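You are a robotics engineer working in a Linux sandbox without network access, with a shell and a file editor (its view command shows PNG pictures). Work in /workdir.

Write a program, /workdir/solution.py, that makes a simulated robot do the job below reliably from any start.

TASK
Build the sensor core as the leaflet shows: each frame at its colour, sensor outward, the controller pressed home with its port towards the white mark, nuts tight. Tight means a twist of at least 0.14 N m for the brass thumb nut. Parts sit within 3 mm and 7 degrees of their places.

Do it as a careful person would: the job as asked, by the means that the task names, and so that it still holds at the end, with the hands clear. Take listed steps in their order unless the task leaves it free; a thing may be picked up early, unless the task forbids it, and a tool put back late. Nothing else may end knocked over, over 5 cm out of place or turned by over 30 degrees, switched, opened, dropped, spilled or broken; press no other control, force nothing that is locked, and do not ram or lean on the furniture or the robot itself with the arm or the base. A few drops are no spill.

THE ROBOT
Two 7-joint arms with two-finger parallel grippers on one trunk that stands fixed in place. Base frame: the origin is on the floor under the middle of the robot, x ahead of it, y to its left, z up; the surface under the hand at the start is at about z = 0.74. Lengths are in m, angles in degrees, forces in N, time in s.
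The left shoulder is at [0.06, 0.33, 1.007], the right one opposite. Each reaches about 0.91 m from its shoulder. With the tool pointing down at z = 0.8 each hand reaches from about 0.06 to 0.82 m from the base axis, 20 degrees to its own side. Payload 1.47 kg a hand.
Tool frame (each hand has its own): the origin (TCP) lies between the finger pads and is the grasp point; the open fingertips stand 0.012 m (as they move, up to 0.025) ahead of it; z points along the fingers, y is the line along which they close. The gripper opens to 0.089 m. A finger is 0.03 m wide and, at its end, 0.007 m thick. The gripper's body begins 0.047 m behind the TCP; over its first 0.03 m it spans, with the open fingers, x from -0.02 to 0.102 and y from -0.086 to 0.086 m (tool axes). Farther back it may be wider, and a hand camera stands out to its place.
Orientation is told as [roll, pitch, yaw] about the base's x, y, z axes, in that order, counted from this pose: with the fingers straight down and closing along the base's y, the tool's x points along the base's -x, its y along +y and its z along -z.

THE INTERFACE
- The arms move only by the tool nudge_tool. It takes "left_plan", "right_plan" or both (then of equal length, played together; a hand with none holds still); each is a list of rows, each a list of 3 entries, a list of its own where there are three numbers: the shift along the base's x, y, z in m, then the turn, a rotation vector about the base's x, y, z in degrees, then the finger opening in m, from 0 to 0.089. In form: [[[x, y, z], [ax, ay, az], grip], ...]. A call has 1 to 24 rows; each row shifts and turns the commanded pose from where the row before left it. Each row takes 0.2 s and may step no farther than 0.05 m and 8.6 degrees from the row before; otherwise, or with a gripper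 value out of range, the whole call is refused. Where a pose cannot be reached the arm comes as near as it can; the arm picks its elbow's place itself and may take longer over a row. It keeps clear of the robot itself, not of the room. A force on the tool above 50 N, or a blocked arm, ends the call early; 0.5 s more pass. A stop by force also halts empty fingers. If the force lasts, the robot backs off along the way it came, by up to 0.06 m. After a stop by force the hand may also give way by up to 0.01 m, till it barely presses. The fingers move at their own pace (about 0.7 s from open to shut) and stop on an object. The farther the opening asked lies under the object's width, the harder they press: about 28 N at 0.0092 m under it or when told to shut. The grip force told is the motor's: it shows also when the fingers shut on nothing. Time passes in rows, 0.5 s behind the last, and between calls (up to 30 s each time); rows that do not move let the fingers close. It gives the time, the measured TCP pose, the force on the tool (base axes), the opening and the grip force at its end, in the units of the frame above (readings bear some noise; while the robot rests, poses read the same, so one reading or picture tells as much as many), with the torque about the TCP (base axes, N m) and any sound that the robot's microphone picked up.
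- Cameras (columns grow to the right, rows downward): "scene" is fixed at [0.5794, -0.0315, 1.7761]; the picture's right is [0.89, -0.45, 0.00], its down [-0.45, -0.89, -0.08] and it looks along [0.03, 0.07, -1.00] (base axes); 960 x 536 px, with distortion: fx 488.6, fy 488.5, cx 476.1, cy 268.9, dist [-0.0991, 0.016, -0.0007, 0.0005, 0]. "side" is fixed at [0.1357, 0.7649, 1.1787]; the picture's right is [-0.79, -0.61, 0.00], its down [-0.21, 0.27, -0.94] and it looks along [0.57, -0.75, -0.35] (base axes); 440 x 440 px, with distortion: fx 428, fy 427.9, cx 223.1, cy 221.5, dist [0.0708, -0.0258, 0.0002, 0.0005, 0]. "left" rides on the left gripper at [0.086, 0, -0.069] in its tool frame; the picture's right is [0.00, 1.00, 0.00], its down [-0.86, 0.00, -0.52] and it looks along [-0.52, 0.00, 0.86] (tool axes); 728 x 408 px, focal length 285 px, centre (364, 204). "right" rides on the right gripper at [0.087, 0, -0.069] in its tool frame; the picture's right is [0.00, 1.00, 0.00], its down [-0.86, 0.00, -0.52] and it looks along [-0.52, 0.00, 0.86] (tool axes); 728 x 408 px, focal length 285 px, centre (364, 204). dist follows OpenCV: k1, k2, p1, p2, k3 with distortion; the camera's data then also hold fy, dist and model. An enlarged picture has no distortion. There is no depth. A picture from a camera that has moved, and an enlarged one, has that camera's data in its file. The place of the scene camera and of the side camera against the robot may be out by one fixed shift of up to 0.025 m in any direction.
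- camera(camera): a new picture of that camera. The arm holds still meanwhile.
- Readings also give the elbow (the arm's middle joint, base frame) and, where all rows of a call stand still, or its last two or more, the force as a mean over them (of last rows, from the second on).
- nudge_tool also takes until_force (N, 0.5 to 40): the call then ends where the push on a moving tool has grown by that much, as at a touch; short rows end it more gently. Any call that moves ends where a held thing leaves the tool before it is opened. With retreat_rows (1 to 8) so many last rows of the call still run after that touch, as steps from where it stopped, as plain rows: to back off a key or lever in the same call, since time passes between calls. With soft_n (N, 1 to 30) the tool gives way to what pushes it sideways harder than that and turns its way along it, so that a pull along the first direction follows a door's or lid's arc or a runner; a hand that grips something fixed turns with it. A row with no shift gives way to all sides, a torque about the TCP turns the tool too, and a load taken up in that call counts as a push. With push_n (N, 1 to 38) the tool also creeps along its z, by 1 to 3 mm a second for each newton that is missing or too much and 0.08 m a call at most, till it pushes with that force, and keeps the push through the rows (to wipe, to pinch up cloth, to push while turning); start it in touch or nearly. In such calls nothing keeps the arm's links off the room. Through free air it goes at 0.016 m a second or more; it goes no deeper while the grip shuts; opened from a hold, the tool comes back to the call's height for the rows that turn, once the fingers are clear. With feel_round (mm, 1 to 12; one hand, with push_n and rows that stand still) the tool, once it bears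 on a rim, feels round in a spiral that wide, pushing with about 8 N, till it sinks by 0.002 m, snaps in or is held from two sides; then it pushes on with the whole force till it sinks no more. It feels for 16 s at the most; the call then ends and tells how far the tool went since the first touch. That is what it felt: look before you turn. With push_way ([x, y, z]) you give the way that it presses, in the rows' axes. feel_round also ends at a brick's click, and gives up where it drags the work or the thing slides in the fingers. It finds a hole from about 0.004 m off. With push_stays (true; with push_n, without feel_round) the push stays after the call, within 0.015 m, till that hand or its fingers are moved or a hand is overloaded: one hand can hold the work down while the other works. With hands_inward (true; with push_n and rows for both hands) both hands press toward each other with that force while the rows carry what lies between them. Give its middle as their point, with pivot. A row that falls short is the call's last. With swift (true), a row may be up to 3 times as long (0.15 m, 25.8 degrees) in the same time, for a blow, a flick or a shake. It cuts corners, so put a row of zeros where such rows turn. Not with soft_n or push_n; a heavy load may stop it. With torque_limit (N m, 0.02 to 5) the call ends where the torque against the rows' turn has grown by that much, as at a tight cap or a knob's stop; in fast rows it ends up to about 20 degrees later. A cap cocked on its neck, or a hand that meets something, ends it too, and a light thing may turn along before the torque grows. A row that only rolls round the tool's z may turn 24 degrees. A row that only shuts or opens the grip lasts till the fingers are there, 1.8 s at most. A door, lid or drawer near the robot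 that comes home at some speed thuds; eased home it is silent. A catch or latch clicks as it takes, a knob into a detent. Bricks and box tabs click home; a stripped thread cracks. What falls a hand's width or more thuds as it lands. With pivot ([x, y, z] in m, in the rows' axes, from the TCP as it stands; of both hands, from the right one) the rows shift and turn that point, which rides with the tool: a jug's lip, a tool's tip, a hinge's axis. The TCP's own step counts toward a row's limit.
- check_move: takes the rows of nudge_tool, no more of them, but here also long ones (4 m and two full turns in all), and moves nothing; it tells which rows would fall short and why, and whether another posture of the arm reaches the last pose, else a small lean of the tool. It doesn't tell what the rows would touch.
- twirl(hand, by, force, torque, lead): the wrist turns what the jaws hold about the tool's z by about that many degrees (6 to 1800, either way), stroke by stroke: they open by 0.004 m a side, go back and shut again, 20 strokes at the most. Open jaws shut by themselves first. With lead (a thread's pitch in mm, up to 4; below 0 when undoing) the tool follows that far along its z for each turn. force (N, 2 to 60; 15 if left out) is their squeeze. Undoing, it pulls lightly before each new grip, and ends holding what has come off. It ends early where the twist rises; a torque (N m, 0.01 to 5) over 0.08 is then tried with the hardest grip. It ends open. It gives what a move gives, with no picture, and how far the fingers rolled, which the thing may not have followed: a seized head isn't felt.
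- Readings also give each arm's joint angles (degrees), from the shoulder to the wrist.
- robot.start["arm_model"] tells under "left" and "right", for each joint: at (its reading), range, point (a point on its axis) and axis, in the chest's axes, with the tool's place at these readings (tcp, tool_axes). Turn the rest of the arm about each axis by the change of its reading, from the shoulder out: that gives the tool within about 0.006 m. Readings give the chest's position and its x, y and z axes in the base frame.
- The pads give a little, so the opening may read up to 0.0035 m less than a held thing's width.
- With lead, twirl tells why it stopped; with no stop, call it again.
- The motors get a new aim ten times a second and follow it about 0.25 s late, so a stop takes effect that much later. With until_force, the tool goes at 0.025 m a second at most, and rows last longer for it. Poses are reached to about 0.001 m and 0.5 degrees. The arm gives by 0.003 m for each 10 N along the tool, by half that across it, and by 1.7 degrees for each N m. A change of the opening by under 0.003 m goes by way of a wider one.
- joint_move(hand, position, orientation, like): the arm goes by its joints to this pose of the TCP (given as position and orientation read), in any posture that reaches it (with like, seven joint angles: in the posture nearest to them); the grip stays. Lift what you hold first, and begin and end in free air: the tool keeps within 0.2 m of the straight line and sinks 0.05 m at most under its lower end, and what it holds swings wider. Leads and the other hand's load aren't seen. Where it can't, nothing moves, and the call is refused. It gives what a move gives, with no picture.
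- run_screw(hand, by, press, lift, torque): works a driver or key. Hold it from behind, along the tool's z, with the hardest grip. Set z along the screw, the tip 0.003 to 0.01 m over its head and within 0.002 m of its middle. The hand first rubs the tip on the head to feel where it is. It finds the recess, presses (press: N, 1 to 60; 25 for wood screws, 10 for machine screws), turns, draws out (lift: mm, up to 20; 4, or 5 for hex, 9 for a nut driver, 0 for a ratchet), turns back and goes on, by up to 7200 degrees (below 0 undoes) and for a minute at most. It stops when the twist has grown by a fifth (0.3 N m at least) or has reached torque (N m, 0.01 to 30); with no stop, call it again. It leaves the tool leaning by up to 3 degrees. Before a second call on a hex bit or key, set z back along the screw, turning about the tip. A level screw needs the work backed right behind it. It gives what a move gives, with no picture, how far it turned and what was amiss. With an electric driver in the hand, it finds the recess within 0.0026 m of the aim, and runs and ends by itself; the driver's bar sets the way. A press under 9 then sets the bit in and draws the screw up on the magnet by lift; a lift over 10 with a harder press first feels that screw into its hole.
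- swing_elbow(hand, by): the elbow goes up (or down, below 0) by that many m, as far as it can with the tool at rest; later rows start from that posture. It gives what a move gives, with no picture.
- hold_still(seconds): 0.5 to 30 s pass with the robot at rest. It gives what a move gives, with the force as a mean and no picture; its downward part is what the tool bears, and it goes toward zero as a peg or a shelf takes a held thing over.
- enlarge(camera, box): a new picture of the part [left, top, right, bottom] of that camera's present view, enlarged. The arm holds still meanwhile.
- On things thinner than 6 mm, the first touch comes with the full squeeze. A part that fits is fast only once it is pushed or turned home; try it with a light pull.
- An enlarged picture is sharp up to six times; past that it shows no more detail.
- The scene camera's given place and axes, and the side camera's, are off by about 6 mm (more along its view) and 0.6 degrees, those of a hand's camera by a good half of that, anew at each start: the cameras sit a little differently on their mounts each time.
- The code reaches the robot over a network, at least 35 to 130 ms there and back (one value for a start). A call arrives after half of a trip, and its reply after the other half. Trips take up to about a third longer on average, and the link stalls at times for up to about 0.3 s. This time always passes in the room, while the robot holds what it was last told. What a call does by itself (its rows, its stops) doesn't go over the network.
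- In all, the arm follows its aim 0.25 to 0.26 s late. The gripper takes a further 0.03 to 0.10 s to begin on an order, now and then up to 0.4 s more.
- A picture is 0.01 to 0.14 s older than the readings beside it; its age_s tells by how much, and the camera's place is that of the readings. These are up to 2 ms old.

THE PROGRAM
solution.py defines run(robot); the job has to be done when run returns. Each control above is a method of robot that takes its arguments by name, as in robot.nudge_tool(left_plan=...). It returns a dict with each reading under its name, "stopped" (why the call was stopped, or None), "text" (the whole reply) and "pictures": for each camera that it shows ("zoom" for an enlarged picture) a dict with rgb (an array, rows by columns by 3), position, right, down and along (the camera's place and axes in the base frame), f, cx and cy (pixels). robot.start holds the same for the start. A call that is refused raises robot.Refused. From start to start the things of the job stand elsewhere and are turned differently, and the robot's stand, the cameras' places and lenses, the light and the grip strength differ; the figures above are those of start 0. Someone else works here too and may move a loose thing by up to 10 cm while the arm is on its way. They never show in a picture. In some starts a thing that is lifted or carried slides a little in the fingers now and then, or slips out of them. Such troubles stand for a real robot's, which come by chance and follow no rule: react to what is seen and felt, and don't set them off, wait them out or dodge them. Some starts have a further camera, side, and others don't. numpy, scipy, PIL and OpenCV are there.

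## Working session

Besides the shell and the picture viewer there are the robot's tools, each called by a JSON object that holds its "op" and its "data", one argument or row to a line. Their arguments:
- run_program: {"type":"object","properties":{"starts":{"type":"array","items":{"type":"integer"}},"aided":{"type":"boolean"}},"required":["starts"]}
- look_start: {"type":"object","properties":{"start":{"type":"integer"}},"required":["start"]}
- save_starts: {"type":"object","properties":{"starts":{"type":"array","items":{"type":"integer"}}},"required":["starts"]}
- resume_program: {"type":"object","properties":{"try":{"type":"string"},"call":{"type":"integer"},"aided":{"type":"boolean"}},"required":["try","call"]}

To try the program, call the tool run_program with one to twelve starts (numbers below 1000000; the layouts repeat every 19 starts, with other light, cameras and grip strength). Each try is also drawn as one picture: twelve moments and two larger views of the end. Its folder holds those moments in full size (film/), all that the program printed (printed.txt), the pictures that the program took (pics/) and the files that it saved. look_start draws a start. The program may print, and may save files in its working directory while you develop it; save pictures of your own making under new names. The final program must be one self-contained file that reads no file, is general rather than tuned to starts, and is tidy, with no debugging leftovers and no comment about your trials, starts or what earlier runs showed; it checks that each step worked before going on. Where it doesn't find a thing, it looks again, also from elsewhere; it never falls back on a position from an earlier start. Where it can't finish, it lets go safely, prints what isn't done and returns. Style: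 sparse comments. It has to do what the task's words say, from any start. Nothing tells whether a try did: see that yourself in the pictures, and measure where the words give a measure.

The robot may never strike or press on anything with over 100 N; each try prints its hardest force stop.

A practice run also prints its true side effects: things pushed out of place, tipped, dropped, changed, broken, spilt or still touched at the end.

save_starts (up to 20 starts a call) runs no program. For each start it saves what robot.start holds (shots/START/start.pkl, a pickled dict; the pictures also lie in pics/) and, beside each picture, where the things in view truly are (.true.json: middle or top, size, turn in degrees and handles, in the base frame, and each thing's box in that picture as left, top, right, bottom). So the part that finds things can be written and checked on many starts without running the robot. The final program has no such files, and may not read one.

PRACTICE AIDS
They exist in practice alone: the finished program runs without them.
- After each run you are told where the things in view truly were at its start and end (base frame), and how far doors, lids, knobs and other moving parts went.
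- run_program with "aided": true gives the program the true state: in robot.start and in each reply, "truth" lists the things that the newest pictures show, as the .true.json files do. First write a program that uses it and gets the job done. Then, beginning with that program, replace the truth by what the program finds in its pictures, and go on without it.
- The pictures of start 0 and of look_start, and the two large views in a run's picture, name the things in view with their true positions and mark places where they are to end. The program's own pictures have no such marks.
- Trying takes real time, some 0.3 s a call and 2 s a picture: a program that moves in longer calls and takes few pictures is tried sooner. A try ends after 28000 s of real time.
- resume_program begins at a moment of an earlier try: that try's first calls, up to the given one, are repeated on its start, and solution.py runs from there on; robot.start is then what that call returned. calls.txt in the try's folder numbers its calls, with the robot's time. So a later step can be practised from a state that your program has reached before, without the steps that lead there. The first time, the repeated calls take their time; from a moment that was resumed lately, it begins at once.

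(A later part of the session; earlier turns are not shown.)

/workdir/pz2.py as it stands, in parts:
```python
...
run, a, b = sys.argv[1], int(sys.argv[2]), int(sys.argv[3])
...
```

```bash
cd /workdir && cat src/g_hands.py
```

```text
# ---------------------------------------------------------------- handling things

RELEASE = 8 * MM
LEANS = (0, *(sign * lean for lean in (5, 10, 15, 21, 28, 36, 45, 60) for sign in (1, -1)))
STILL = np.zeros(3)


@dataclass(eq=False)
class Grasp:
    """`held` is the thing's pose in the tool frame."""
    arm: Arm
    pinch: Pinch
    held: np.ndarray
    cost: float = 0


def hold_of(arm):
    return Grasp(arm, arm.pinch, arm.held)


def hand_points(T, opening):
    points = apply(T, hand_shape(round(min(opening, OPEN) / MM)).skin)
    return points[points[:, 2] < TABLE + 0.16]


def lowest(T, pinch):
    """The height over the table of the hand's lowest corner."""
    return apply(T, hand_shape(round(pinch.width)).corners)[:, 2].min() - TABLE


def strain(arm, T):
    return 40 * max(0, arm.stretch(T) - 0.4)


class Handler(Bench):
    """Picks things up and puts them down."""

    def __init__(self, robot):
        super().__init__(robot)
        self.tried = []

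    def grasps(self, thing):
        """The ways in which a hand can reach round the thing as it lies, the plainest first."""
        up, height, ways = thing.T[2, :3], self.ceiling(thing) - thing.corners[:, 2].min(), []
        for pinch in thing.kind.pinches:
            slope = abs(up @ pinch.across)
            shares = (1, 0.55, 0, -0.35) if thing.kind is POSTS else (1, 0.55, 0)
            places = list(product(shares, (0, 5, -5, 10, -10))) if pinch.depth else [(1, 0)]
            if slope < pinch.slope and (pinch.depth or abs(up[2]) > 0.45):
                ways += [(abs(lean) + 40 * (1 - share) + 2 * abs(aside) + pinch.cost + 60 * max(0, slope - 0.15),
                          pinch, flip * np.array(pinch.across), lean, share, aside)
                         for flip, lean, (share, aside) in product((1, -1), LEANS, places)]
        for cost, pinch, y, lean, share, aside in sorted(ways, key=FIRST):
            z = rot(y * lean) @ unit(y * (y @ up) - up)
            held = pinch.held(y, z, share, aside)
            T = thing.T @ inv(held)
            if lowest(T, pinch) > 0.0015 if pinch.depth else 0.6 < abs(z[2]) < 0.95:
                yield from (Grasp(arm, pinch, held, cost) for arm in self.arms if arm.works(T, height))

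    def room(self, thing, grasp):
        """The open hand's distance from the other things, or -1 if it would be on the thing itself."""
        points = hand_points(thing.T @ inv(grasp.held), grasp.pinch.opening)
        if thing.kind.shape.gap(apply(inv(thing.T), points)) < 0.001:
            return -1
        return self.clearance(points, thing)

    def target(self, grasp, thing, step):
        """The cost of the best of the part's like seats for a hand that holds it so, and that seat; or None."""
        arm, pinch, held, shape = grasp.arm, grasp.pinch, grasp.held, thing.kind.shape
        home = self.core.T @ step.seat
        lean = lean_of(home @ inv(held))
        if lean > step.lean + 1 or not pinch.depth or lowest(home @ inv(held), pinch) < 0.0125:
            return None
        if thing.kind is NUT and norm(apply(held, shape.middle)[:2]) > 0.003:
            return None
        height = max(step.entry * MM + 0.016, self.ceiling(thing) - apply(home, shape.corners)[:, 2].min())
        poses = [(seat, self.core.T @ seat @ inv(held)) for seat in step.seats()]
        options = [(2 * lean + abs(arm.wrist(T) - 170) / 30 + strain(arm, T), seat, T)
                   for seat, T in poses if arm.works(T, height)]
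        for cost, seat, T in sorted(options, key=FIRST):
            if self.clearance(hand_points(T, pinch.width * MM + RELEASE), thing) > 0.001 and arm.suits(T):
                return cost, seat
        return None

    def passing(self, grasp, thing, step):
        """How a frame held by its side goes over to the other hand: the cost, its pose and the new grasp; or None."""
        giver, taker, options = grasp.arm, self.other(grasp.arm), []
        for flip in () if grasp.pinch.depth else (1, -1):
            taken = Grasp(taker, TOP_BAR, TOP_BAR.held(flip * EZ, -EY))
            onward, a, b = self.target(taken, thing, step), grasp.held[2, :3], taken.held[2, :3]
            if onward is None or not 70 < between(a, b) < 125:
                continue
            along, up = unit(a - b), -unit(a + b)
            for x, y, turn in product((0.45, 0.55), (0, 0.1, -0.1), range(-60, 61, 20)):
                T = pose(rz(turn - 90 * giver.side) @ [along, np.cross(up, along), up], (x, y, TABLE + 0.21))
                hands = [(way.arm, T @ inv(way.held)) for way in (grasp, taken)]
                ours, theirs = (apply(P, [-0.1 * EZ, LENS]) for _, P in hands)
                apart = np.linalg.norm(ours[:, None] - theirs, axis=-1).min()
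                if apart > 0.16 and all(arm.reaches(P) and arm.reaches(backed(P, 0.1)) for arm, P in hands):
                    cost = sum(abs(arm.wrist(P) - 180) / 30 + strain(arm, P) for arm, P in hands)
                    options.append((onward[0] + cost + abs(turn) / 5 + 300 * max(0, 0.22 - apart), T, taken, hands))
        return next((option[:3] for option in sorted(options, key=FIRST)
                     if all(arm.suits(P) and arm.suits(backed(P, 0.1)) for arm, P in option[3])), None)

    def laying(self, grasp, thing, step=None):
        """The best way to lay down a thing held so: the cost, and the tool's pose over the origin."""
        kind, held, options = thing.kind, grasp.held, []
        upright = np.degrees(np.arctan2(*(held[:3, :3] @ kind.rests[0][2, :3])[[0, 2]] * (1, -1)))
        for lean in (*np.outer([*range(-45, 71, 5), np.clip(upright, -45, 70)], EY), EX * 60, EX * -60):
            T = pose(rot(lean) @ DOWN)
            part = T @ held
            low = apply(part, kind.shape.corners)[:, 2].min()
            fall = max(0, low + 0.0015 - TABLE - lowest(T, grasp.pinch))
            off, rest = min(((kind.tipped(part, rest), rest) for rest in kind.stable), key=FIRST)
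            cost = norm(lean) / 2 + abs(lean[0]) + 2 * off + 8000 * fall + 3 * kind.tipped(rest, kind.rests[0])
            options.append((cost + 1000 * (fall > 0.004 or off > kind.tipping(rest) - 2),
                            shifted(T, (*-apply(part, kind.shape.middle)[:2], TABLE + fall - low))))
        return min(options, key=FIRST)

    def choose(self, thing, step, detours=True):
        """A grasp that takes the thing to its seat, or else to the other hand or to where it can be gripped anew."""
        kind, best = thing.kind, (np.inf, None, thing.T)
        poses = [thing.T, kind.spun(thing.T, kind.swap)] if kind.swap else [thing.T]
        ways = [(0, self.target), (60, self.passing), (100, self.laying)]
        for (detour, way), T in product(ways if detours else ways[:1], poses):
            thing.T = T
            for grasp in takewhile(lambda grasp: grasp.cost + detour < best[0], self.grasps(thing)):
                onward = way(grasp, thing, step)
                if onward is None:
                    continue
                hand = T @ inv(grasp.held)
                cost = grasp.cost + detour + onward[0] + strain(grasp.arm, hand)
                cost += 25 * sum(np.abs(grasp.held - held).max() < 0.1 for held in self.tried)
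                if cost < best[0] and (room := self.room(thing, grasp)) > 0.0015 and grasp.arm.suits(hand):
                    best = min(best, (cost + 4000 * max(0, 0.008 - room), grasp, T), key=FIRST)
        _, grasp, thing.T = best
        if grasp is None:
            raise Trouble(f"the {kind.name} cannot be gripped where it lies")
        note("grasp", grasp.arm.name, round(best[0]), grasp.cost, grasp.pinch, thing.T @ inv(grasp.held))  #dbg
        return grasp

    def approach(self, thing, grasp):
        self.rise(grasp.arm)
        grasp.arm.fingers(grasp.pinch.opening)
        self.travel(grasp.arm, self.above_all(grasp.arm, backed(thing.T @ inv(grasp.held), 0.05)))

    def pick(self, thing, grasp):
        self.park(self.other(grasp.arm))
        self.approach(thing, grasp)
        view = grasp.arm.view(around(thing.corners, 0.008))
        score, T = fit(thing.kind.shape, thing.T, [view], (1, 1, 0.01, 0.01, 0.01, 0.5),
                       hiders=self.near(thing.middle, 0.1, thing))
        note("before pick", score, (T - thing.T)[:3, 3] * 1e3)  #dbg
        snap("pick", [view], [Thing(thing.kind, T)])  #dbg
        if score < (0.18 if grasp.pinch is TOP_BAR else 0.3):
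            raise Trouble(f"the {thing.kind.name} is no longer where it was")
        thing.T = T
        self.grip(thing, grasp)

    def grip(self, thing, grasp):
        """Brings the open fingers round the thing and closes them."""
        arm, pinch = grasp.arm, grasp.pinch
        self.tried.append(grasp.held)
        goal, tips = thing.T @ inv(grasp.held), EZ * fingertip(pinch.width * MM)
        out = way_out(goal)
        over = min(0.03, (thing.corners @ out).max() + 0.006 - (apply(goal, arm.hand[0].corners) @ out).min())
        stopped = arm.move(backed(goal, over), step=0.01, until_force=8)
        if not stopped:
            arm.settle(backed(goal, over), tips, 0.001)
            stopped = arm.steer(*arm.miss(backed(goal, 0.001), tips), tips, int(over / 0.003) + 1, until_force=6)
        if stopped and arm.miss(goal, tips)[0] @ out < -0.002:
            raise Trouble(f"the fingers met something beside the {thing.kind.name}")
        arm.settle(goal, tips)
        for _ in range(0 if pinch.depth else 6):
            if arm.force @ out < 2.5:
                arm.steer(-MM * out, STILL, tips)
        note("at grasp", *arm.miss(goal, tips), arm.force)  #dbg
        arm.fingers(0)
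        note("gripped", arm.gap * 1e3, arm.force)  #dbg
        if not -0.0045 < arm.gap - pinch.width * MM < 0.003 or arm.gap < 0.0006:
            raise Trouble(f"the fingers did not close on the {thing.kind.name}")
        held = inv(arm.T) @ thing.T
        across, centre = held[:3, :3] @ pinch.across, apply(held, np.array(pinch.centre) * MM)
        held = turned(held, np.degrees(np.cross(across, EY * np.sign(across[1]))), centre)
        arm.load, arm.pinch, arm.held = thing, pinch, shifted(held, -EY * centre[1])

    def lift(self, arm, height=0.025):
        """Lifts the held thing; a nut that its thread has caught must not take the core along."""
        for _ in range(6 if arm.load.kind is NUT and self.on_core(arm.load) else 0):
            arm.move(lifted(arm.aim, 0.002))
            if arm.force[2] < -3:
                raise Trouble("the nut is caught on its rod")
        stopped = arm.move(lifted(arm.aim, height), step=0.005, until_force=25)
        note("lifted", arm.gap * 1e3, arm.force)  #dbg
        self.check_hold(arm)
        if stopped:
            raise Trouble(f"the {arm.load.kind.name} does not come free")

    def release(self, arm):
        arm.load.T = arm.T @ arm.held
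        arm.load = None
        self.withdraw(arm, arm.pinch.width * MM + RELEASE)

    def withdraw(self, arm, opening):
        arm.fingers(opening)
        arm.move(backed(arm.aim, 0.03), step=0.008)
        self.rise(arm)

    def lower(self, arm, goal):
        """Brings a held thing from just over the table down on to it and lets go."""
        self.check_hold(arm)
        arm.settle(lifted(goal, 0.015), within=0.0015)
        if not arm.steer(-EZ * 0.018, STILL, STILL, 12, until_force=4):
            arm.steer(-EZ * 0.004, STILL, STILL, 3, until_force=4)
        note("laid", *arm.miss(goal, np.zeros(3)), arm.force)  #dbg
        self.release(arm)

    def set_down(self, arm):
        """Lays the held thing on a free spot that both hands reach."""
        self.park(self.other(arm))
        thing, options = arm.load, []
        _, laying = self.laying(hold_of(arm), thing)
        for x, y in product(np.arange(0.36, 0.68, 0.02), np.arange(-0.36, 0.37, 0.02)):
            spot = np.array([x, y, TABLE + 0.005])
            room = self.clearance(spot + grid(thing.kind.shape.radius + 0.02, 0.008), thing)
            if room > 0.004:
                far = max(norm(other.shoulder - spot) for other in self.arms)
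                options.append((0.5 * norm(spot - thing.middle) + 3 * max(0, far - 0.66) - 6 * room, x, y))
        for _, x, y in sorted(options)[:80]:
            azimuth = heading((x, y, 0) - arm.shoulder)
            for wrist in (90, 60, 120, 270, 240, 300, 180, 35):
                T = pose(rz(azimuth + arm.side * wrist), (x, y, 0)) @ laying
                if arm.works(T, 0.14) and self.clearance(hand_points(T, arm.pinch.opening), thing) > 0.012 and arm.suits(T):
                    self.travel(arm, lifted(T, 0.015))
                    return self.lower(arm, T)
        raise Trouble(f"there is no room to lay the {thing.kind.name} down")

    def pass_over(self, giver, T, grasp):
        """Holds the thing out in that pose for the other hand to take."""
        thing, taker = giver.load, grasp.arm
        self.park(taker)
        self.travel(giver, T @ inv(giver.held))
        self.check_hold(giver)
        self.travel(taker, backed(thing.T @ inv(grasp.held), 0.1))
        views = [arm.view(around(thing.corners, 0.02), self.other(arm).hand) for arm in (giver, taker)]
        self.check_hold(giver)
        seen = judged(thing.kind, thing.T, views[:1], (), LOOSE, WIDE)
        seen = judged(thing.kind, hunted(seen, views[:1], ()).T, views, (), FREE, (1, 0.6))
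        note("to pass", seen, seen.edges, "was", thing)  #dbg
        snap("pass", views, [seen])  #dbg
        if seen.edges < 0.5:
            raise Trouble(f"the {thing.kind.name} cannot be made out in the fingers")
        thing.T, giver.held = seen.T, inv(giver.T) @ seen.T
        taker.fingers(grasp.pinch.opening)
        self.grip(thing, grasp)
        giver.load = None
        giver.fingers(giver.pinch.opening)
        giver.move(backed(giver.aim, 0.1), step=0.015)
        self.park(giver)

    def regrip(self, arm, step):
        passing = self.passing(hold_of(arm), arm.load, step)
        return self.pass_over(arm, *passing[1:]) if passing else self.set_down(arm)

    def core_site(self):
        """Where the base should stand for the hands to build on it; None if it does well where it is."""
        core = self.core
        posts = np.array([post.middle for post in self.loose(POSTS)])
        frames = [(step.seat, list(takewhile(lambda grasp: grasp.cost < 16, self.grasps(frame))))
                  for step in STEPS if step.kind in FRAMES.values() for frame in self.loose(step.kind)]

        def distant(T):
            rods = apply(T, np.c_[RODS, [0] * 4] * MM)
            able = [a for a in self.arms if np.linalg.norm((rods - a.shoulder)[:, :2], axis=1).max() < 0.675]
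            served = any(np.linalg.norm((posts - a.shoulder)[:, :2], axis=1).max() < 0.69 for a in able)
            return 0.12 * (2 - len(able)) + (not served)

        def awkward(T):
            return sum(not any(g.arm.works(T @ at(yaw=turn) @ seat @ inv(g.held), 0.11) for g in grasps)
                       for seat, grasps in frames for turn in (-12, 0, 12)) / 3

        best, options = (distant(core.T) + awkward(core.T), None), []
        for x, y, turn in product(np.arange(0.38, 0.62, 0.01), np.arange(-0.2, 0.21, 0.01), range(-45, 46, 15)):
            T = pose(rz(turn) @ core.T[:3, :3], (x, y, TABLE))
            options.append((distant(T) + 0.3 * norm(T[:3, 3] - core.T[:3, 3]) + abs(turn) / 4000 + 0.02, T))
        for cost, T in sorted(options, key=FIRST):
            if cost >= best[0]:
                break
            room = self.clearance(apply(T, FOOT), core)
            cost += 3 * (0.03 - room)
            if room > 0.008 and cost < best[0]:
                best = min(best, (cost + awkward(T), T), key=FIRST)
        note("core to", best)  #dbg
        return best[1]

    def place_core(self, arm):
        """Brings the base to where the hands can build on it, close over the table if the way is free."""
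        core = self.core
        if not core.measured:
            self.find_core(arm)
        site = self.core_site()
        if site is None:
            return
        grasps = (grasp for hand in (arm, self.other(arm)) for grasp in self.grasps(core) if grasp.arm is hand
                  and hand.works(site @ inv(grasp.held), 0.13) and self.room(core, grasp) > 0.002)
        grasp = next(grasps, None)
        if grasp is None:
            raise Trouble("the base cannot be gripped where it stands")
        arm, core.measured = grasp.arm, False
        self.pick(core, grasp)
        self.lift(arm, 0.015)
        goal = site @ inv(arm.held)
        way = [np.vstack([hand_points(T, arm.gap), apply(lifted(T, -0.015) @ arm.held, FOOT)])
               for T in arm.line(arm.aim, lifted(goal, 0.015), 0.01)]
        if min(self.clearance(points, core) for points in way) < 0.004 or arm.move(lifted(goal, 0.015), step=0.015):
            self.check_hold(arm)
            self.travel(arm, lifted(goal, 0.015))
        self.lower(arm, goal)
```

```bash
cd /workdir && cat src/h_build.py
```

```text
# ---------------------------------------------------------------- building

TIGHT, TIGHT_ENOUGH = 0.2, 0.16


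class Builder(Handler):
    def watch(self, arm, thing, zoom):
        """A view of the core from the side, by the hand that is not at work."""
        eye, point, options = self.other(arm), thing.middle, []
        for azimuth, slant in product(range(50, 171, 15), (50, 62)):
            T = stance(point, eye.side * azimuth, 0.38, slant, 27)
            if eye.reaches(T) and (self.above_all(eye, T) == T).all() and (angles := eye.posture(T)) is not None:
                flat = abs(towards(eye.side * azimuth) @ arm.T[:3, 1])
                askew = 4 * max(0, 0.6 - flat) if thing.kind in FRAMES.values() else abs(flat - 0.75)
                cramped = 50 * max(0, 0.02 - eye.elbow_room(angles)) + max(0, abs(angles[0]) - 30) / 30
                options.append((abs(azimuth - 100) / 90 + abs(slant - 62) / 100 + askew + cramped, T))
        if not options:
            return []
        T = min(options, key=FIRST)[1]
        if norm(eye.T[:3, 3] - T[:3, 3]) > 0.06:
            if eye.grip < OPEN:
                eye.fingers(OPEN)
            try:
                self.travel(eye, T)
            except Trouble:
                return []
        return [eye.view(zoom, arm.hand)]

    def views(self, arm, thing):
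        zoom = np.vstack([around(thing.corners, 0.01), self.core.corners])
        return [arm.view(zoom), *self.watch(arm, thing, zoom)]

    def measure_core(self, views):
        kind = self.assembly()
        hiders = self.near(self.core.middle, 0.15, *(thing for thing in self.things if thing.seated))
        score, T = fit(kind.shape, self.core.T, views, LEVEL, hiders=hiders, reaches=(2.5, 1.6, 1.0, 0.6, 0.4))
        if score < 0.45:
            T = refined(kind, self.core.T, views, 0.012, range(-8, 9, 2), hiders).T
            score = agreement(kind.shape, T, views, hiders)
        note("core", round(score, 2), T, (T - self.core.T)[:3, 3] * 1e3)  #dbg
        self.core.measured = score > 0.35
        if not self.core.measured:
            snap("core", views, [Thing(kind, T)])  #dbg
            raise Trouble("the base is no longer where it was")
        self.move_core(T)

    def inspect(self, arm):
        """Measures the held thing and the core from both hands."""
        thing, shape = arm.load, arm.load.kind.shape
        self.check_hold(arm)
        views = self.views(arm, thing)
        self.check_hold(arm)
        self.measure_core(views)
        hiders, axes = self.near(thing.middle, 0.15, thing), arm.T[:3, :3]
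        pivot = apply(thing.T, np.array(arm.pinch.centre) * MM)
        fine = min(4, np.degrees(0.002 / shape.radius))
        score, T = 0, thing.T
        for turns, span in ((6, 0.012), (18, 0.02)):
            poses = [turned(thing.T, axes[:, 1] * fine * k, pivot) for k in range(-turns, turns + 1)]
            found = sweep(shape, poses, views, grid(span, 0.001, axes[:, 0], axes[:, 2]), 0.001, hiders, 2)
            score, T = max((fit(shape, P, views, (3, 0.4, 3, 1, 4, 1), axes, pivot, hiders)
                            for P in (T, *(P for _, P in found))), key=FIRST)
            if score > 0.45:
                break
        note("in hand", round(score, 2), apply(inv(arm.T), apply(T, np.array(arm.pinch.centre) * MM)) * 1e3 - apply(inv(arm.T), pivot) * 1e3, rotvec(T[:3, :3] @ thing.T[:3, :3].T) @ axes)  #dbg
        snap("held", views, [Thing(thing.kind, T), self.core])  #dbg
        if score < 0.35:
            raise Trouble(f"the {thing.kind.name} cannot be made out in the fingers")
        if thing.kind in FRAMES.values():
            T = faced(thing.kind, T, views, hiders, 0.15)
        if thing.kind is NUT and between(T[:3, 2], -axes[:, 2]) < 6:
            T = turned(T, np.degrees(np.cross(axes[:, 2], T[:3, 2])), apply(T, shape.middle))
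        thing.T, arm.held = T, inv(arm.T) @ T
        for other in self.things:
            if thing.kind is CONTROLLER and other.kind is DECK:
                other.T = judged(DECK, other.T, views, [thing.body, self.core.body]).T

    def home(self, step, seat=None):
        """Where a part belongs; the controller goes by the deck, which has some play."""
        core = self.core.T
        if step.kind is CONTROLLER:
            core = next(thing.T for thing in self.things if thing.kind is DECK) @ inv(STEPS[2].seat)
        return core @ (step.seat if seat is None else seat)

    def sits(self, thing, step, high=1.8):
        """Whether the thing is in its place, or at most so many millimetres over it."""
        home = self.home(step)
        shift, turn = thing.middle - apply(home, thing.kind.shape.middle), (inv(home) @ thing.T)[:3, :3]
        note("  off", shift * 1e3, between(turn[:, 2], EZ), wrap(heading(turn[:, 0]), thing.kind.period))  #dbg
        return (norm(shift[:2]) < 0.002 and -0.0025 < shift[2] < high * MM
                and between(turn[:, 2], EZ) < 6 and abs(wrap(heading(turn[:, 0]), thing.kind.period)) < 6)

    def bring(self, arm, step):
        """Carries the held part over its seat and returns the seat; None if it cannot go there as it is held."""
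        for _ in range(3):
            target, held = self.target(hold_of(arm), arm.load, step), arm.held
            if target is None:
                return None
            self.travel(arm, lifted(self.core.T @ target[1] @ inv(held), step.entry * MM + 0.016))
            self.inspect(arm)
            corners = arm.load.kind.shape.corners
            if np.abs(apply(held, corners) - apply(arm.held, corners)).max() < 0.003:
                return target[1]
        raise Trouble(f"the {arm.load.kind.name} keeps shifting in the fingers")

    def feel_in(self, arm, goal, foot, entry, deep):
        """Lowers a part till it is `deep` in its fit, sliding about where it bears on the rim; the goal as felt."""
        tare, misses = arm.force, 0
        for _ in range(45):
            shift, turn = arm.miss(goal, foot)
            push = arm.force - tare
            note("  feel", round((entry + shift[2]) * 1e3, 1), shift[:2] * -1e3, turn, push)  #dbg
            if entry + shift[2] > deep:
                return goal
            if push[2] > 2.5:
                misses, goal = misses + 1, shifted(goal, 0.07 * MM * push * (1, 1, 0))
            aside = 0.35 * MM * np.sqrt(max(0, misses - 3)) * towards(137.5 * misses)
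            sink = -1.2 * MM if push[2] < 2.5 else 0 if push[2] < 6 else MM
            arm.steer((0.8 * (shift + aside) + 0.1 * MM * push) * (1, 1, 0) + EZ * sink, turn, foot)
            self.check_hold(arm)
        raise Trouble(f"the {arm.load.kind.name} does not go in")

    def slide_home(self, arm, goal, foot, tare):
        """Follows the fit down, giving way sideways, till the part bears on its seat."""
        stride = 0.009
        for _ in range(25):
            shift, turn = arm.miss(goal, foot)
            push = arm.force - tare
            note("  slide", round(shift[2] * 1e3, 1), shift[:2] * -1e3, turn, push)  #dbg
            if push[2] > (5 if shift[2] > -0.002 else 12) or shift[2] > 0.01:
                return
            down = np.clip(-shift[2] - 0.002, 0.0015, stride)
            stopped = arm.steer((0.5 * shift + 0.12 * MM * push) * (1, 1, 0) - EZ * down, turn, foot,
                                int(down / 0.004) + 1, until_force=8)
            stride = 0.004 if stopped else min(2 * stride, 0.024)
            self.check_hold(arm)

    def peck(self, arm, goal, foot, entry, tare):
        """Sets the pins squarely on their sockets."""
        for _ in range(30):
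            shift, turn = arm.miss(goal, foot)
            push = arm.force - tare
            note("  peck", round((entry + shift[2]) * 1e3, 1), shift[:2] * -1e3, turn, push)  #dbg
            if norm(shift[:2]) < 0.5 * MM and (push[2] > 2.5 or entry + shift[2] > 0.002):
                return
            arm.steer(0.7 * shift * (1, 1, 0) + EZ * (1.5 * MM if push[2] > 2 else -MM), turn, foot)

    def plug(self, arm, goal, foot, entry, tare):
        """Pushes the controller in till it snaps; begins anew a little to the side if the pins skid."""
        arm.heard = ""
        for count in range(6):
            spot = shifted(goal, 0.5 * MM * np.sqrt(count) * towards(137.5 * count))
            self.peck(arm, spot, foot, entry, tare)
            for _ in range(25):
                shift, turn = arm.miss(spot, foot)
                push = arm.force - tare
                note("  plug", round((entry + shift[2]) * 1e3, 1), shift[:2] * -1e3, turn, push, arm.read("torque"))  #dbg
                if entry + shift[2] < 0.002 and (norm(shift[:2]) > 1.2 * MM or push[2] > 15):
                    break
                if push[2] > (14 if "snap" in arm.heard else 19) or shift[2] > 0.001:
                    return
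                arm.steer(0.1 * MM * push * (1, 1, 0) - EZ * 0.002, turn, foot)
            arm.steer(EZ * 0.006, STILL, foot, 2)
            self.check_hold(arm)
        raise Trouble("the controller does not go in")

    def press(self, arm, home):
        """Presses the controller home with shut fingers."""
        tips = EZ * fingertip(0)
        goals = [tool(apply(home, np.array([-3, 0, 12.7]) * MM) + tips, heading(home[:3, 0]) + a) for a in (0, 180)]
        goal = min(goals, key=lambda T: abs(arm.wrist(T) - arm.wrist(arm.T)) + 500 * (not arm.reaches(T)))
        arm.heard = ""
        arm.fingers(0)
        self.travel(arm, lifted(goal, 0.012))
        arm.settle(lifted(goal, 0.007), tips, 0.001)
        tare = arm.force
        for _ in range(14):
            shift, turn = arm.miss(goal, tips)
            push = arm.force - tare
            note("  press", shift * -1e3, push)  #dbg
            if push[2] > (12 if "snap" in arm.heard else 22):
                break
            arm.steer(0.1 * MM * push * (1, 1, 0) - EZ * 0.003, turn, tips, 2)
        arm.steer(EZ * 0.03, STILL, tips, 4)
        self.rise(arm)
        arm.fingers(0.05)

    def start_nut(self, arm, goal, foot, entry, tare):
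        """Lowers the nut over the rod's tip till it bears on the thread."""
        for _ in range(12):
            shift, turn = arm.miss(goal, foot)
            push = arm.force - tare
            note("  nut", round((entry + shift[2]) * 1e3, 1), shift[:2] * -1e3, turn, push)  #dbg
            if entry + shift[2] > 0.007:
                break
            if push[2] > 4:
                return
            arm.steer((0.5 * shift + 0.1 * MM * push) * (1, 1, 0) - EZ * 0.001, turn, foot)
            self.check_hold(arm)
        raise Trouble("the nut missed its rod")

    def tighten(self, arm, step, runs):
        """Turns the nut in the fingers down its rod till it is tight; a run is so many degrees with such a squeeze."""
        nut, arm.load, twist = arm.load, None, 0
        nut.T = self.home(step)
        place = (nut.T @ inv(arm.held))[:3, 3] + EZ * 0.001
        for by, squeeze in runs:
            why = arm.call("twirl", hand=arm.name, by=by, force=squeeze, lead=1, torque=TIGHT)["stopped"] or ""
            note("twirl", arm.T, arm.wrist(arm.T), arm.readings.get("fingers rolled"), why)  #dbg
            slip = re.search(r"about (\d+\.\d+) N m", why)
            twist = TIGHT if "torque asked for" in why else max(twist, float(slip[1]) if slip else 0)
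            arm.aim = arm.T
            arm.fingers(0.034)
            if twist > TIGHT - 0.015 or why and not slip:
                break
            arm.settle(tool(place, split(arm.T)[1]))
        self.withdraw(arm, 0.034)
        if twist < TIGHT_ENOUGH:
            self.core.measured = False
            raise Trouble("the nut is not tight")

    def insert(self, arm, step, seat):
        thing, entry = arm.load, step.entry * MM
        goal = self.home(step, seat) @ inv(arm.held)
        foot = apply(arm.held, (0, -0.03, 0) if thing.kind in FRAMES.values() else STILL)
        arm.steer(*arm.miss(lifted(goal, entry + 0.003), foot), foot, 4, until_force=6)
        arm.settle(lifted(goal, entry + 0.002), foot)
        self.check_hold(arm)
        tare = arm.force
        if thing.kind is CONTROLLER:
            self.plug(arm, goal, foot, entry, tare)
        elif thing.kind is NUT:
            self.start_nut(arm, self.feel_in(arm, goal, foot, entry, 0.002), foot, entry, tare)
            return self.tighten(arm, step, [(1800, 15)] + [(900, 60)] * 3)
        else:
            self.slide_home(arm, self.feel_in(arm, goal, foot, entry, min(0.003, entry - 0.0022)), foot, tare)
        self.release(arm)

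    def confirm(self, arm, thing, step, high=1.8):
        """Makes sure that the thing is in its place, looking from other sides before it says no."""
        shape = thing.kind.shape
        for wrists in (None, ((60, 45), (170, 140, 300))):
            views = self.views(arm, thing) if wrists is None else [
                self.look(arm, thing.middle, side, 0.26, 35, around(self.core.corners, 0.015)) for side in wrists]
            self.measure_core(views)
            hiders = self.near(thing.middle, 0.15, thing)
            home = min((self.home(step, seat) for seat in step.seats()), key=lambda T: norm((T - thing.T)[:3, :3]))
            (_, raised), = sweep(shape, [home], views, np.outer(np.arange(30) * MM, EZ), MM, hiders, 1)
            score, T = max((fit(shape, P, views, (1.5, 1.5, 2, 2, 2, 2), hiders=hiders) for P in (home, raised, thing.T)),
                           key=FIRST)
            note("confirm", round(score, 2), T)  #dbg
            snap("confirm", views, [Thing(thing.kind, T), self.core])  #dbg
            if score > 0.3:
                thing.T = T
                if self.sits(thing, step, high):
                    return
        raise Trouble(f"the {thing.kind.name} is not in its place")

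    def begun(self, thing, step):
        """Whether a part that no hand holds is on its way into its place already."""
        if thing.kind is not NUT:
            return self.sits(thing, step, step.entry if thing.kind is CONTROLLER else 1.8)
        off = apply(inv(self.home(step)), thing.T[:3, 3])
        return norm(off[:2]) < 0.006 and -0.003 < off[2] < step.entry * MM and thing.T[2, 2] > 0.95

    def fetch(self, step):
        """Finds the part and lifts it, unless it is begun already; the hand for it, and the part."""
        thing = self.find(step.kind)
        begun = self.begun(thing, step)
        if begun and thing.kind is not NUT:
            return self.nearest(thing.middle), thing
        if begun:
            thing.T = lifted(self.home(step), thing.T[2, 3] - self.home(step)[2, 3])
        grasp = self.choose(thing, step, detours=not begun)
        self.pick(thing, grasp)
        if begun:
            self.tighten(grasp.arm, step, [(900, 60)] * 4)
        else:
            self.lift(grasp.arm)
        return grasp.arm, thing

    def attempt(self, step):
        """One go at a part, from wherever it now is; tells whether it is in."""
        arm = next((arm for arm in self.arms if arm.load), None)
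        if not self.core.measured:
            eye = self.other(arm) if arm else self.nearest(self.core.middle)
            self.find_core(eye)
            self.park(eye)
        arm, thing = (arm, arm.load) if arm else self.fetch(step)
        arm.heard = ""
        if arm.load:
            seat = self.bring(arm, step)
            if seat is None:
                self.regrip(arm, step)
                return False
            self.insert(arm, step, seat)
        if thing.kind is CONTROLLER:
            self.confirm(arm, thing, step, step.entry + 1)
            if "snap" not in arm.heard or not self.sits(thing, step, 0.8):
                self.press(arm, self.home(step))
        self.confirm(arm, thing, step)
        thing.seated = True
        return True

    def free(self, arm, lay_down):
        """Gets a hand clear of the work; it lets go of what does not come free."""
        arm.aim = arm.T
        if arm.load:
            try:
                self.check_hold(arm)
                self.lift(arm)
                self.rise(arm)
                return lay_down(arm.load) and self.set_down(arm)
            except Trouble as trouble:
                print(f"Also, {trouble}.")
            if arm.load and arm.load.corners[:, 2].min() > self.ceiling() - 0.01:
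                return
        if not arm.parked:
            arm.load = None
            self.withdraw(arm, max(arm.grip, arm.gap + RELEASE * (not arm.grip)))
            self.park(arm)

    def recover(self, lay_down):
        for arm in sorted(self.arms, key=lambda arm: arm.load is not None):
            try:
                self.free(arm, lay_down)
            except Trouble as trouble:
                print(f"Also, {trouble}.")

    def persist(self, action, *arguments, tries=4):
        """Repeats an action till it goes through; a part is gripped anew after every second failure."""
        self.tried = []
        for count in range(tries):
            try:
                if action(*arguments) is not False:
                    return
            except Trouble as trouble:
                print(f"Trying again: {trouble}.")
                note("TROUBLE", trouble)  #dbg
                self.recover(lambda thing: thing is self.core
                             or count % 2 and (count > 5 or thing.kind not in FRAMES.values()))
        raise Lost("trying again did not help")

    def prepare(self):
        self.persist(self.survey)
        seen, arm = self.core.T, self.nearest(self.core.middle)
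        self.persist(self.calibrate, arm)
        self.align_scene(seen)
        self.persist(self.sort_frames)
        self.persist(self.place_core, arm)
        self.persist(self.calibrate, self.other(arm))

    def build(self, step):
        self.persist(self.remember)
        self.persist(self.attempt, step, tries=12)

    def finish(self):
        """Lays down whatever is still held and takes both hands away."""
        for _ in range(2):
            self.recover(lambda thing: True)


def run(robot):
    builder, left = Builder(robot), list(STEPS)
    begin(builder)  #dbg
    try:
        builder.prepare()
        left = only(builder, left)  #dbg
        while left:
            note("==== step", left[0].kind.name)  #dbg
            builder.build(left[0])
            left.pop(0)
    except (Lost, robot.Refused) as why:
        print(f"Stopped: {why}.")
    try:
        builder.finish()
    except robot.Refused as why:
        print(f"The hands are not parked: {why}.")
    print("Not done: " + ", ".join(step.kind.name for step in left) if left else "The sensor core is built.")
```

```bash
cd /workdir && cp -r src src_023 && cat sc.py s3.py st.py pz2.py && ls runs | grep ^023
```

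```text
POS = {0: [0.3783, -0.1016, 1.0829], 1: [0.3774, -0.2674, 1.0797], 2: [0.4326, -0.1648, 1.0305], 3: [0.4464, -0.1217, 0.9914], 4: [0.3786, -0.1, 1.0736], 5: [0.4907, -0.0722, 0.9842], 6: [0.4316, -0.2712, 1.0768], 7: [0.4094, -0.216, 1.033], 8: [0.4382, -0.1489, 1.0552], 9: [0.4347, -0.1597, 1.0672], 10: [0.4216, -0.1912, 1.0773], 11: [0.4203, -0.1941, 1.015], 12: [0.4048, -0.2242, 1.0818], 13: [0.4411, -0.1397, 1.0079], 14: [0.4561, -0.0787, 0.9839], 15: [0.4406, -0.142, 1.0468], 16: [0.354, -0.2979, 1.0928], 17: [0.447, -0.1198, 0.9979], 18: [0.4138, -0.2074, 1.0508]}

def scenario(b, steps, PLAN):
    n = min(POS, key=lambda n: norm(np.array(POS[n]) - b.robot.start["right_position"]))
    idx, drops = PLAN[n]
    note("scenario", n)
    _D["limit"] = PLAN.get("limit", 2700)
    lift0 = b.lift
    def lift(arm, height=0.025):
        lift0(arm, height)
        todo = drops.get(arm.load.kind.name.split()[0])
        spec = todo.pop(0) if todo else None
        if spec:
            up, far = spec
            top = b.above_all(arm, arm.aim)
            top = lifted(arm.aim, (top - arm.aim)[2, 3] * (1 if up == "core" else up))
            rows = arm.rows(arm.aim, arm.line(arm.aim, top, 0.02))
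            if up == "core":
                arm.play(rows); b.check_hold(arm)
                goal = shifted(arm.aim, (apply(b.core.T, np.r_[far, 0] * MM) - arm.load.middle) * (1, 1, 0))
                b.travel(arm, goal)
                rows = arm.rows(arm.aim, [arm.aim])
            elif far:
                arm.play(rows); b.check_hold(arm)
                way = unit((b.core.middle - arm.load.middle) * (1, 1, 0))
                rows = arm.rows(arm.aim, arm.line(arm.aim, shifted(arm.aim, way * (far + 0.07)), 0.035))
            for r in rows[-3 if far else -2:]: r[2] = arm.pinch.width * MM + 0.005
            arm.play(rows)
            b.robot.hold_still(seconds=1)
            arm.fingers(0)
            note("DROPPED", spec, arm.gap)
            b.check_hold(arm)
    b.lift = lift
    return n, [steps[i] for i in idx]
POS = {0: [0.3783, -0.1016, 1.0829], 1: [0.3774, -0.2674, 1.0797], 2: [0.4326, -0.1648, 1.0305], 3: [0.4464, -0.1217, 0.9914], 4: [0.3786, -0.1, 1.0736], 5: [0.4907, -0.0722, 0.9842], 6: [0.4316, -0.2712, 1.0768], 7: [0.4094, -0.216, 1.033], 8: [0.4382, -0.1489, 1.0552], 9: [0.4347, -0.1597, 1.0672], 10: [0.4216, -0.1912, 1.0773], 11: [0.4203, -0.1941, 1.015], 12: [0.4048, -0.2242, 1.0818], 13: [0.4411, -0.1397, 1.0079], 14: [0.4561, -0.0787, 0.9839], 15: [0.4406, -0.142, 1.0468], 16: [0.354, -0.2979, 1.0928], 17: [0.447, -0.1198, 0.9979], 18: [0.4138, -0.2074, 1.0508]}

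def scenario(b, steps, PLAN):
    n = min(POS, key=lambda n: norm(np.array(POS[n]) - b.robot.start["right_position"]))
    idx, drops = PLAN[n]
    note("scenario", n)
    _D["limit"] = PLAN.get("limit", 2700)
    lift0 = b.lift
    def lift(arm, height=0.025):
        lift0(arm, height)
        todo = drops.get(arm.load.kind.name.split()[0])
        spec = todo.pop(0) if todo else None
        if spec:
            up, far = spec
            top = b.above_all(arm, arm.aim)
            top = lifted(arm.aim, (top - arm.aim)[2, 3] * (1 if up == "core" else up))
            rows = arm.rows(arm.aim, arm.line(arm.aim, top, 0.02))
            if up == "core":
                arm.play(rows); b.check_hold(arm)
                goal = shifted(arm.aim, (apply(b.core.T, np.r_[far, 0] * MM) - arm.load.middle) * (1, 1, 0))
                b.travel(arm, goal)
                rows = arm.rows(arm.aim, [arm.aim])
            elif far:
                arm.play(rows); b.check_hold(arm)
                way = unit((b.core.middle - arm.load.middle) * (1, 1, 0))
                rows = arm.rows(arm.aim, arm.line(arm.aim, shifted(arm.aim, way * (far + 0.07)), 0.035))
            for r in rows[-3 if far else -2:]: r[2] = arm.pinch.width * MM + 0.005
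            arm.play(rows)
            b.robot.hold_still(seconds=1)
            arm.fingers(0)
            note("DROPPED", spec, arm.gap)
            b.check_hold(arm)
    b.lift = lift
    return n, [steps[i] for i in idx]

def experiment(b, arm, step, runs):
    nut, arm.load = arm.load, None
    nut.T = b.home(step)
    place = (nut.T @ inv(arm.held))[:3, 3] + EZ * 0.001
    def tq(n):
        out = []
        for _ in range(n):
            arm.call("hold_still", seconds=0.5); out.append(arm.read("torque")[2])
        return np.array(out)
    def ready(dz):
        arm.fingers(0.034)
        T = tool(place + EZ * dz * MM, heading(place - arm.shoulder) + arm.side * 180 + 50)
        arm.move(T); arm.settle(T); arm.fingers(0)
        return split(arm.T)[1]
    def roll(dz):
        y0 = ready(dz); seen = []
        f0 = arm.force
        for _ in range(6):
            arm.play([[[0, 0, 0], [0, 0, -4], 0]] * 3); seen.append(arm.read("torque")[2])
        note("EXP roll dz", dz, "gap", arm.gap * 1e3, "grip", arm.read("grip_force"), "f", f0, arm.force, "tq", np.array(seen), "hold", tq(6), "turned", wrap(split(arm.T)[1] - y0))
    def limit(v, rate=3):
        y0 = ready(0)
        why = arm.play([[[0, 0, 0], [0, 0, -rate], 0]] * 24, torque_limit=v)
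        note("EXP limit", v, rate, "turned", wrap(split(arm.T)[1] - y0), "tq", arm.read("torque")[2], tq(3), why)
    total = 0
    for k in range(5):
        why = arm.call("twirl", hand=arm.name, by=900, force=15, lead=1, torque=TIGHT)["stopped"] or ""
        total += arm.readings.get("fingers rolled") or 0
        note("EXP twirl", arm.T, arm.readings.get("fingers rolled"), why)
        arm.aim = arm.T
        if k == 1:
            roll(0); limit(0.12)
        if why or total > 2700:
            break
        arm.fingers(0.034); arm.settle(tool(place, split(arm.T)[1]))
    limit(0.15); roll(0); roll(-2); roll(2)
    for v in (0.15, 0.18, 0.22, 0.3): limit(v)
    limit(0.18, 8)
    b.withdraw(arm, 0.034)

P4 = [4, 5, 6, 7]
def only(b, steps):
    C = "core"
    n, left = scenario(b, steps, {
        "limit": 3000,
        16: (P4 + [12, 13], {}), 10: (P4 + [12, 13], {}), 2: (P4 + [12, 13], {}), 12: (P4 + [12, 13], {}),
        11: ([0, 1, 2, 3], dict(battery=[(C, (10, 5))], motor=[(C, (-10, 10))], deck=[(C, (5, -8))], controller=[(C, (4, 6))])),
        5: ([0, 1, 2, 3], dict(battery=[(C, (-30, 20))], motor=[(C, (35, -20))], deck=[(C, (-25, 25))], controller=[(C, (-15, 25))])),
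        3: ([0, 1, 2, 3, 4, 5], dict(controller=[(C, (-8, -3))], post=[(C, (10, 20)), None, (C, (-30, 25))])),
        4: (P4 + [8, 9], dict(blue=[(1, 0)], green=[(1, 0.1)])),
        0: (P4 + [8, 9], dict(blue=[(1, 0.12)], green=[(1, 0)])),
        13: (P4 + [8, 9], dict(blue=[(1, 0.05)], green=[(C, (20, 20))])),
        7: (P4 + [12, 13], dict(top=[(C, (12, -10))], nut=[(C, (45, 0))])),
    })
    if n in (16, 10, 2, 12):
        b.tighten = lambda arm, step, runs: experiment(b, arm, step, runs)
    return left
import sys,re,glob,collections
run=sys.argv[1]
R=collections.defaultdict(list)
for d in sorted(glob.glob(f'runs/{run}_start*'),key=lambda d:int(d.split('start')[1])):
    s=d.split('start')[1];step=None;last=None;conf=False
    for l in open(d+'/log.txt'):
        if '==== step' in l: step=l.split('step ')[1].strip();step='frame' if 'frame' in step and 'top' not in step else step;last=None
        m=re.search(r'(slide|nut|plug) (-?[\d.]+) \[.*\] \[.*\] \[\S+ \S+ (\S+)\]',l)
        if m: last=(float(m[2]),m[3])
        if ' confirm ' in l: conf=l.split()[3]
        m=re.search(r' off \[(\S+) (\S+) (\S+)\] (\S+) (\S+)',l)
        if m and conf: R[step].append((s,last,conf,[float(x) for x in m.groups()]));conf=False
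import numpy as np
for k,v in R.items():
    o=np.array([x[3] for x in v]);print(k,'n',len(v),'off mean',o.mean(0).round(2),'sd',o.std(0).round(2),'max',np.abs(o).max(0).round(1),'score min',min(x[2] for x in v))
    print('    ',' '.join(f"{x[0]}:{x[1][0] if x[1] else None}/{x[3][2]:.1f}" for x in v))
import sys, ast
run, a, b = sys.argv[1], int(sys.argv[2]), int(sys.argv[3])
for line in open(f"runs/{run}/poses.txt"):
    n, k, r, kw = eval(line, {"array": lambda x: x, "np": __import__("numpy")})
    if a <= n <= b:
        h = "left" if "left_plan" in kw or kw.get("hand") == "left" else "right"
        plan = kw.get(h + "_plan")
        s = ""
        if plan: s = f"rows {len(plan)} sum {[round(sum(p[0][i] for p in plan)*1e3,1) for i in range(3)]} grip {plan[-1][2]*1e3:.1f} " + str({k: v for k, v in kw.items() if 'plan' not in k})
        print(n, k, h, r["time"], [round(v*1e3,1) for v in r[h+"_position"]], r[h+"_orientation"], "F", r[h+"_ft_force"], "gap", round(r[h+"_finger_gap"]*1e3,1), s, (r["stopped"] or "")[:20])
023_start0
023_start13
023_start16
023_start21
023_start29
023_start3
023_start30
023_start31
023_start35
023_start4
023_start5
023_start7
```

```bash
cd /workdir && grep -v "^[0-9]* #[0-9]*   \(feel\|slide\|plug\|peck\|nut\)" runs/023_start4/log.txt | tail -75 | cut -c1-220
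```

```text
389 #286   snap k031_wide
393 #289 located <blue frame (524.6,237.0,786.4|-28.1 t91.4) s0.84> 0.72 from [<blue frame (524.7,237.0,785.9|-28.2 t91.1) s0.78>] was <blue frame (524.3,236.9,785.9|-28.2 t91.1) s0.60>
393 #289   snap k032_close
393 #289   off [-3.1 148.1 -3.6] 144 180
393 #289 grasp left 3 0 w2 (524.0,235.9,838.6|151.9 t178.6)
399 #293 before pick 0.801 [-0.06 -0.07 -0.00]
399 #293   snap k033_pick
405 #297 at grasp [-0.00 0.00 0.00] [-0.28 -0.08 -0.01] [0.60 0.20 -0.10]
406 #298 gripped 1.9 [-1.00 -0.30 0.20]
409 #299 lifted 1.9 [0.30 -0.50 -0.50]
414 #302 DROPPED [1 0] 0.0003
414 #302 TROUBLE the blue frame slipped out of the fingers
423 #311 trace [528.0 232.0 750.0] 0.129
428 #314   snap k035_wide
437 #317 located <blue frame (545.7,276.4,759.0|64.8 t124.1) s0.00> 0.53 from [<blue frame (536.1,247.5,801.4|147.8 t60.0) s0.63> <blue frame (535.2,245.8,780.3|147.4 t75.0) s0.51> <blue frame (517.2,233.3,817.1|161.9 t4
437 #317   snap k036_close
450 #320 located <blue frame (534.8,252.8,752.8|150.6 t65.8) s0.43> 0.32 from [<blue frame (530.1,262.0,770.1|169.4 t45.0) s0.29>] was <blue frame (528.0,232.0,750.0|0.0) s1.00>
450 #320   snap k037_close
450 #320 trace [279.0 -530.0 750.0] 0.0749
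463 #324   snap k038_wide
463 #324 trace [457.0 277.0 750.0] 0.0112
471 #328   snap k039_wide
479 #331 located <blue frame (522.7,237.5,789.0|-28.1 t91.8) s0.84> 0.71 from [<blue frame (520.6,244.9,781.5|-27.3 t91.4) s0.65> <blue frame (521.2,257.4,780.3|150.4 t75.0) s0.47> <blue frame (512.8,266.6,798.4|140.2 t6
479 #331   snap k040_close
479 #331   off [-5.0 148.7 -0.88] 144 -172
479 #331 grasp left 18 5 w2 (527.0,233.4,841.0|-28.2 t174.7)
491 #335 before pick 0.713 [-0.17 -0.11 0.00]
491 #335   snap k041_pick
496 #338 at grasp [0.00 0.00 -0.00] [0.07 -0.04 -0.28] [0.70 0.40 0.40]
497 #339 gripped 1.9 [0.00 -0.20 0.80]
499 #340 lifted 1.9 [-0.70 -0.50 -0.20]
516 #349 core 0.71 (484.2,67.1,740.0|-153.8) [-0.12 0.09 -0.00]
516 #349 in hand 0.7 [-0.75 0.09 -0.47] [0.34 -0.12 0.08]
516 #349   snap k042_held
542 #373 core 0.7 (484.2,67.2,740.0|-153.8) [0.00 0.06 0.00]
542 #373 confirm 0.67 (526.1,87.9,791.0|116.3 t90.5)
542 #373   snap k043_confirm
542 #373   off [-0.30 -0.02 1.1] 0.551 0.162
542 #373 [real 1268 cpu 91] ==== step green frame
559 #384   snap k045_wide
563 #387 located <green frame (545.4,275.5,786.3|-28.5 t91.2) s0.85> 0.75 from [<green frame (545.3,275.7,786.0|-28.7 t91.2) s0.79>] was <green frame (545.1,275.8,786.0|-28.2 t91.2) s0.60>
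563 #387   snap k046_close
563 #387   off [39.6 250.5 -3.7] 54.8 -0.131
563 #387 grasp left 6 0 w2 (544.9,274.5,838.5|-28.5 t178.8)
568 #391 before pick 0.798 [-0.06 -0.03 0.00]
568 #391   snap k047_pick
574 #395 at grasp [0.00 0.00 0.00] [-0.17 -0.13 0.07] [0.40 0.00 0.20]
575 #396 gripped 2 [0.00 0.20 -0.20]
576 #397 lifted 2 [0.70 -0.10 0.90]
578 #399 SOUND heard: thud [stopped text time chest position chest axes heard pictures]
582 #401 DROPPED [1 0.1] 0
582 #401 TROUBLE the green frame slipped out of the fingers
588 #410 trace [569.0 93.0 750.0] 0.498
593 #413   snap k049_wide
604 #416 located <green frame (574.6,99.1,747.9|-74.6 t171.9) s0.85> 0.75 from [<green frame (575.3,97.9,742.7|18.4 t180.0) s0.74> <green frame (562.6,88.4,767.7|107.9 t180.0) s0.53>] was <green frame (569.0,93.0,750.0|0
604 #416   snap k050_close
604 #416   off [69.2 74.7 -42.8] 86.3 155
604 #416 grasp left 103 15 w8.3 (611.6,116.9,772.5|-76.9 t163.8)
624 #420 before pick 0.795 [0.08 -0.19 0.00]
624 #420   snap k051_pick
635 #428 at grasp [0.00 0.00 0.00] [-0.10 0.00 0.05] [-1.00 0.90 4.2]
636 #429 gripped 8.2 [0.30 0.70 3.1]
638 #430 lifted 8.2 [1.4 1.9 -1.00]
648 #437 to pass <green frame (450.1,95.8,946.1|13.8 t137.4) s0.78> 0.732 was <green frame (449.6,100.0,950.1|14.2 t131.6) s0.85>
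648 #437   snap k052_pass
656 #440 SOUND heard: thud [stopped text time chest position chest axes heard pictures]
659 #441 at grasp [-0.00 -0.00 -0.00] [-0.13 -0.10 0.03] [0.00 0.50 0.30]
660 #442 gripped 2.1 [-0.10 -0.20 0.40]
679 #453 core 0.67 (484.4,67.1,740.0|-153.9) [0.17 -0.10 -0.00]
679 #453 in hand 0.81 [0.39 -0.14 -0.58] [0.32 0.24 -0.06]
679 #453   snap k053_held
704 #476 core 0.66 (484.2,67.1,740.0|-153.9) [-0.21 -0.03 0.00]
704 #476 confirm 0.75 (504.8,24.8,790.3|26.2 t90.7)
704 #476   snap k054_confirm
704 #476   off [-0.06 -0.08 0.41] 0.686 0.133
```

```bash
cd /workdir && python3 pz2.py 023_start4 428 445 | cut -c1-220; python3 - <<'E'
import cv2, numpy as np
d='runs/023_start4/'
ims=[cv2.imread(d+f) for f in ('k050_close.jpg','k051_pick.jpg','k052_pass.jpg','k053_held.jpg')]
ims=[cv2.resize(i,None,fx=330/i.shape[0],fy=330/i.shape[0],interpolation=cv2.INTER_AREA) for i in ims]
W=max(i.shape[1] for i in ims)
cv2.imwrite('v/a.png',np.vstack([np.pad(i,((0,0),(0,W-i.shape[1]),(0,0))) for i in ims]))
E
```

```text
428 nudge_tool left 635.3 [611.5, 116.3, 769.2] [6.5, -15.0, 103.2] F [-1.0, 0.9, 4.2] gap 17.0 rows 1 sum [-0.1, -0.0, -1.0] grip 17.3 {} 
429 nudge_tool left 636.2 [612.1, 116.6, 768.7] [6.3, -14.9, 103.3] F [0.3, 0.7, 3.1] gap 8.2 rows 1 sum [0.0, 0.0, 0.0] grip 0.0 {} 
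430 nudge_tool left 638.1 [611.2, 116.0, 790.9] [6.5, -15.0, 103.1] F [1.4, 1.9, -1.0] gap 8.2 rows 6 sum [0.0, 0.0, 25.0] grip 0.0 {'until_force': 25} 
431 nudge_tool left 640.0 [609.7, 115.8, 897.1] [6.5, -14.9, 103.2] F [-0.4, -0.3, -0.2] gap 8.2 rows 6 sum [0.0, 0.0, 105.2] grip 0.0 {} 
432 joint_move left 642.3 [435.6, 142.5, 939.4] [45.0, -0.1, 179.8] F [0.0, 0.1, 0.7] gap 8.2  
433 joint_move right 645.5 [479.3, 4.0, 1062.3] [-43.3, 13.9, -165.8] F [-0.2, 0.6, 0.2] gap 88.6  
434 hold_still right 646.6 [479.1, 4.1, 1062.1] [-43.3, 14.0, -165.8] F [-0.3, 0.0, -0.4] gap 88.6  
436 hold_still right 647.8 [479.1, 4.1, 1062.1] [-43.3, 14.0, -165.7] F [0.7, -0.2, -0.2] gap 88.6  
438 nudge_tool right 652.1 [479.1, 4.1, 1062.1] [-43.3, 14.0, -165.7] F [-0.7, -0.3, -0.1] gap 15.4 rows 1 sum [0.0, 0.0, 0.0] grip 16.0 {} 
439 nudge_tool right 655.8 [462.8, 36.7, 999.4] [-49.7, 14.5, -166.3] F [0.3, 0.1, -0.3] gap 15.4 rows 8 sum [-16.9, 32.0, -62.4] grip 16.0 {'until_force': 8} 
440 nudge_tool right 658.6 [451.2, 53.6, 978.5] [-49.7, 14.5, -166.3] F [0.2, 0.6, 0.1] gap 15.4 rows 11 sum [-11.2, 17.7, -19.8] grip 16.0 {'until_force': 6} 
441 nudge_tool right 659.4 [451.7, 55.1, 979.6] [-49.7, 14.5, -166.3] F [0.0, 0.5, 0.3] gap 15.4 rows 1 sum [0.1, 1.2, 0.3] grip 16.0 {} 
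442 nudge_tool right 660.5 [451.7, 55.0, 979.5] [-49.6, 14.6, -166.2] F [-0.1, -0.2, 0.4] gap 2.1 rows 1 sum [0.0, 0.0, 0.0] grip 0.0 {} 
443 nudge_tool left 661.5 [436.1, 142.2, 939.5] [45.0, -0.1, 179.8] F [-0.3, 0.2, 0.1] gap 17.0 rows 1 sum [0.0, 0.0, 0.0] grip 17.3 {} 
444 nudge_tool left 663.5 [436.8, 212.7, 1010.7] [45.0, 0.1, -180.0] F [1.0, -0.5, -0.2] gap 17.0 rows 7 sum [-0.0, 70.7, 70.7] grip 17.3 {} 
445 joint_move left 666.6 [269.9, 460.2, 1020.4] [0.2, 0.0, 69.9] F [0.3, 0.2, 0.3] gap 17.0  
```

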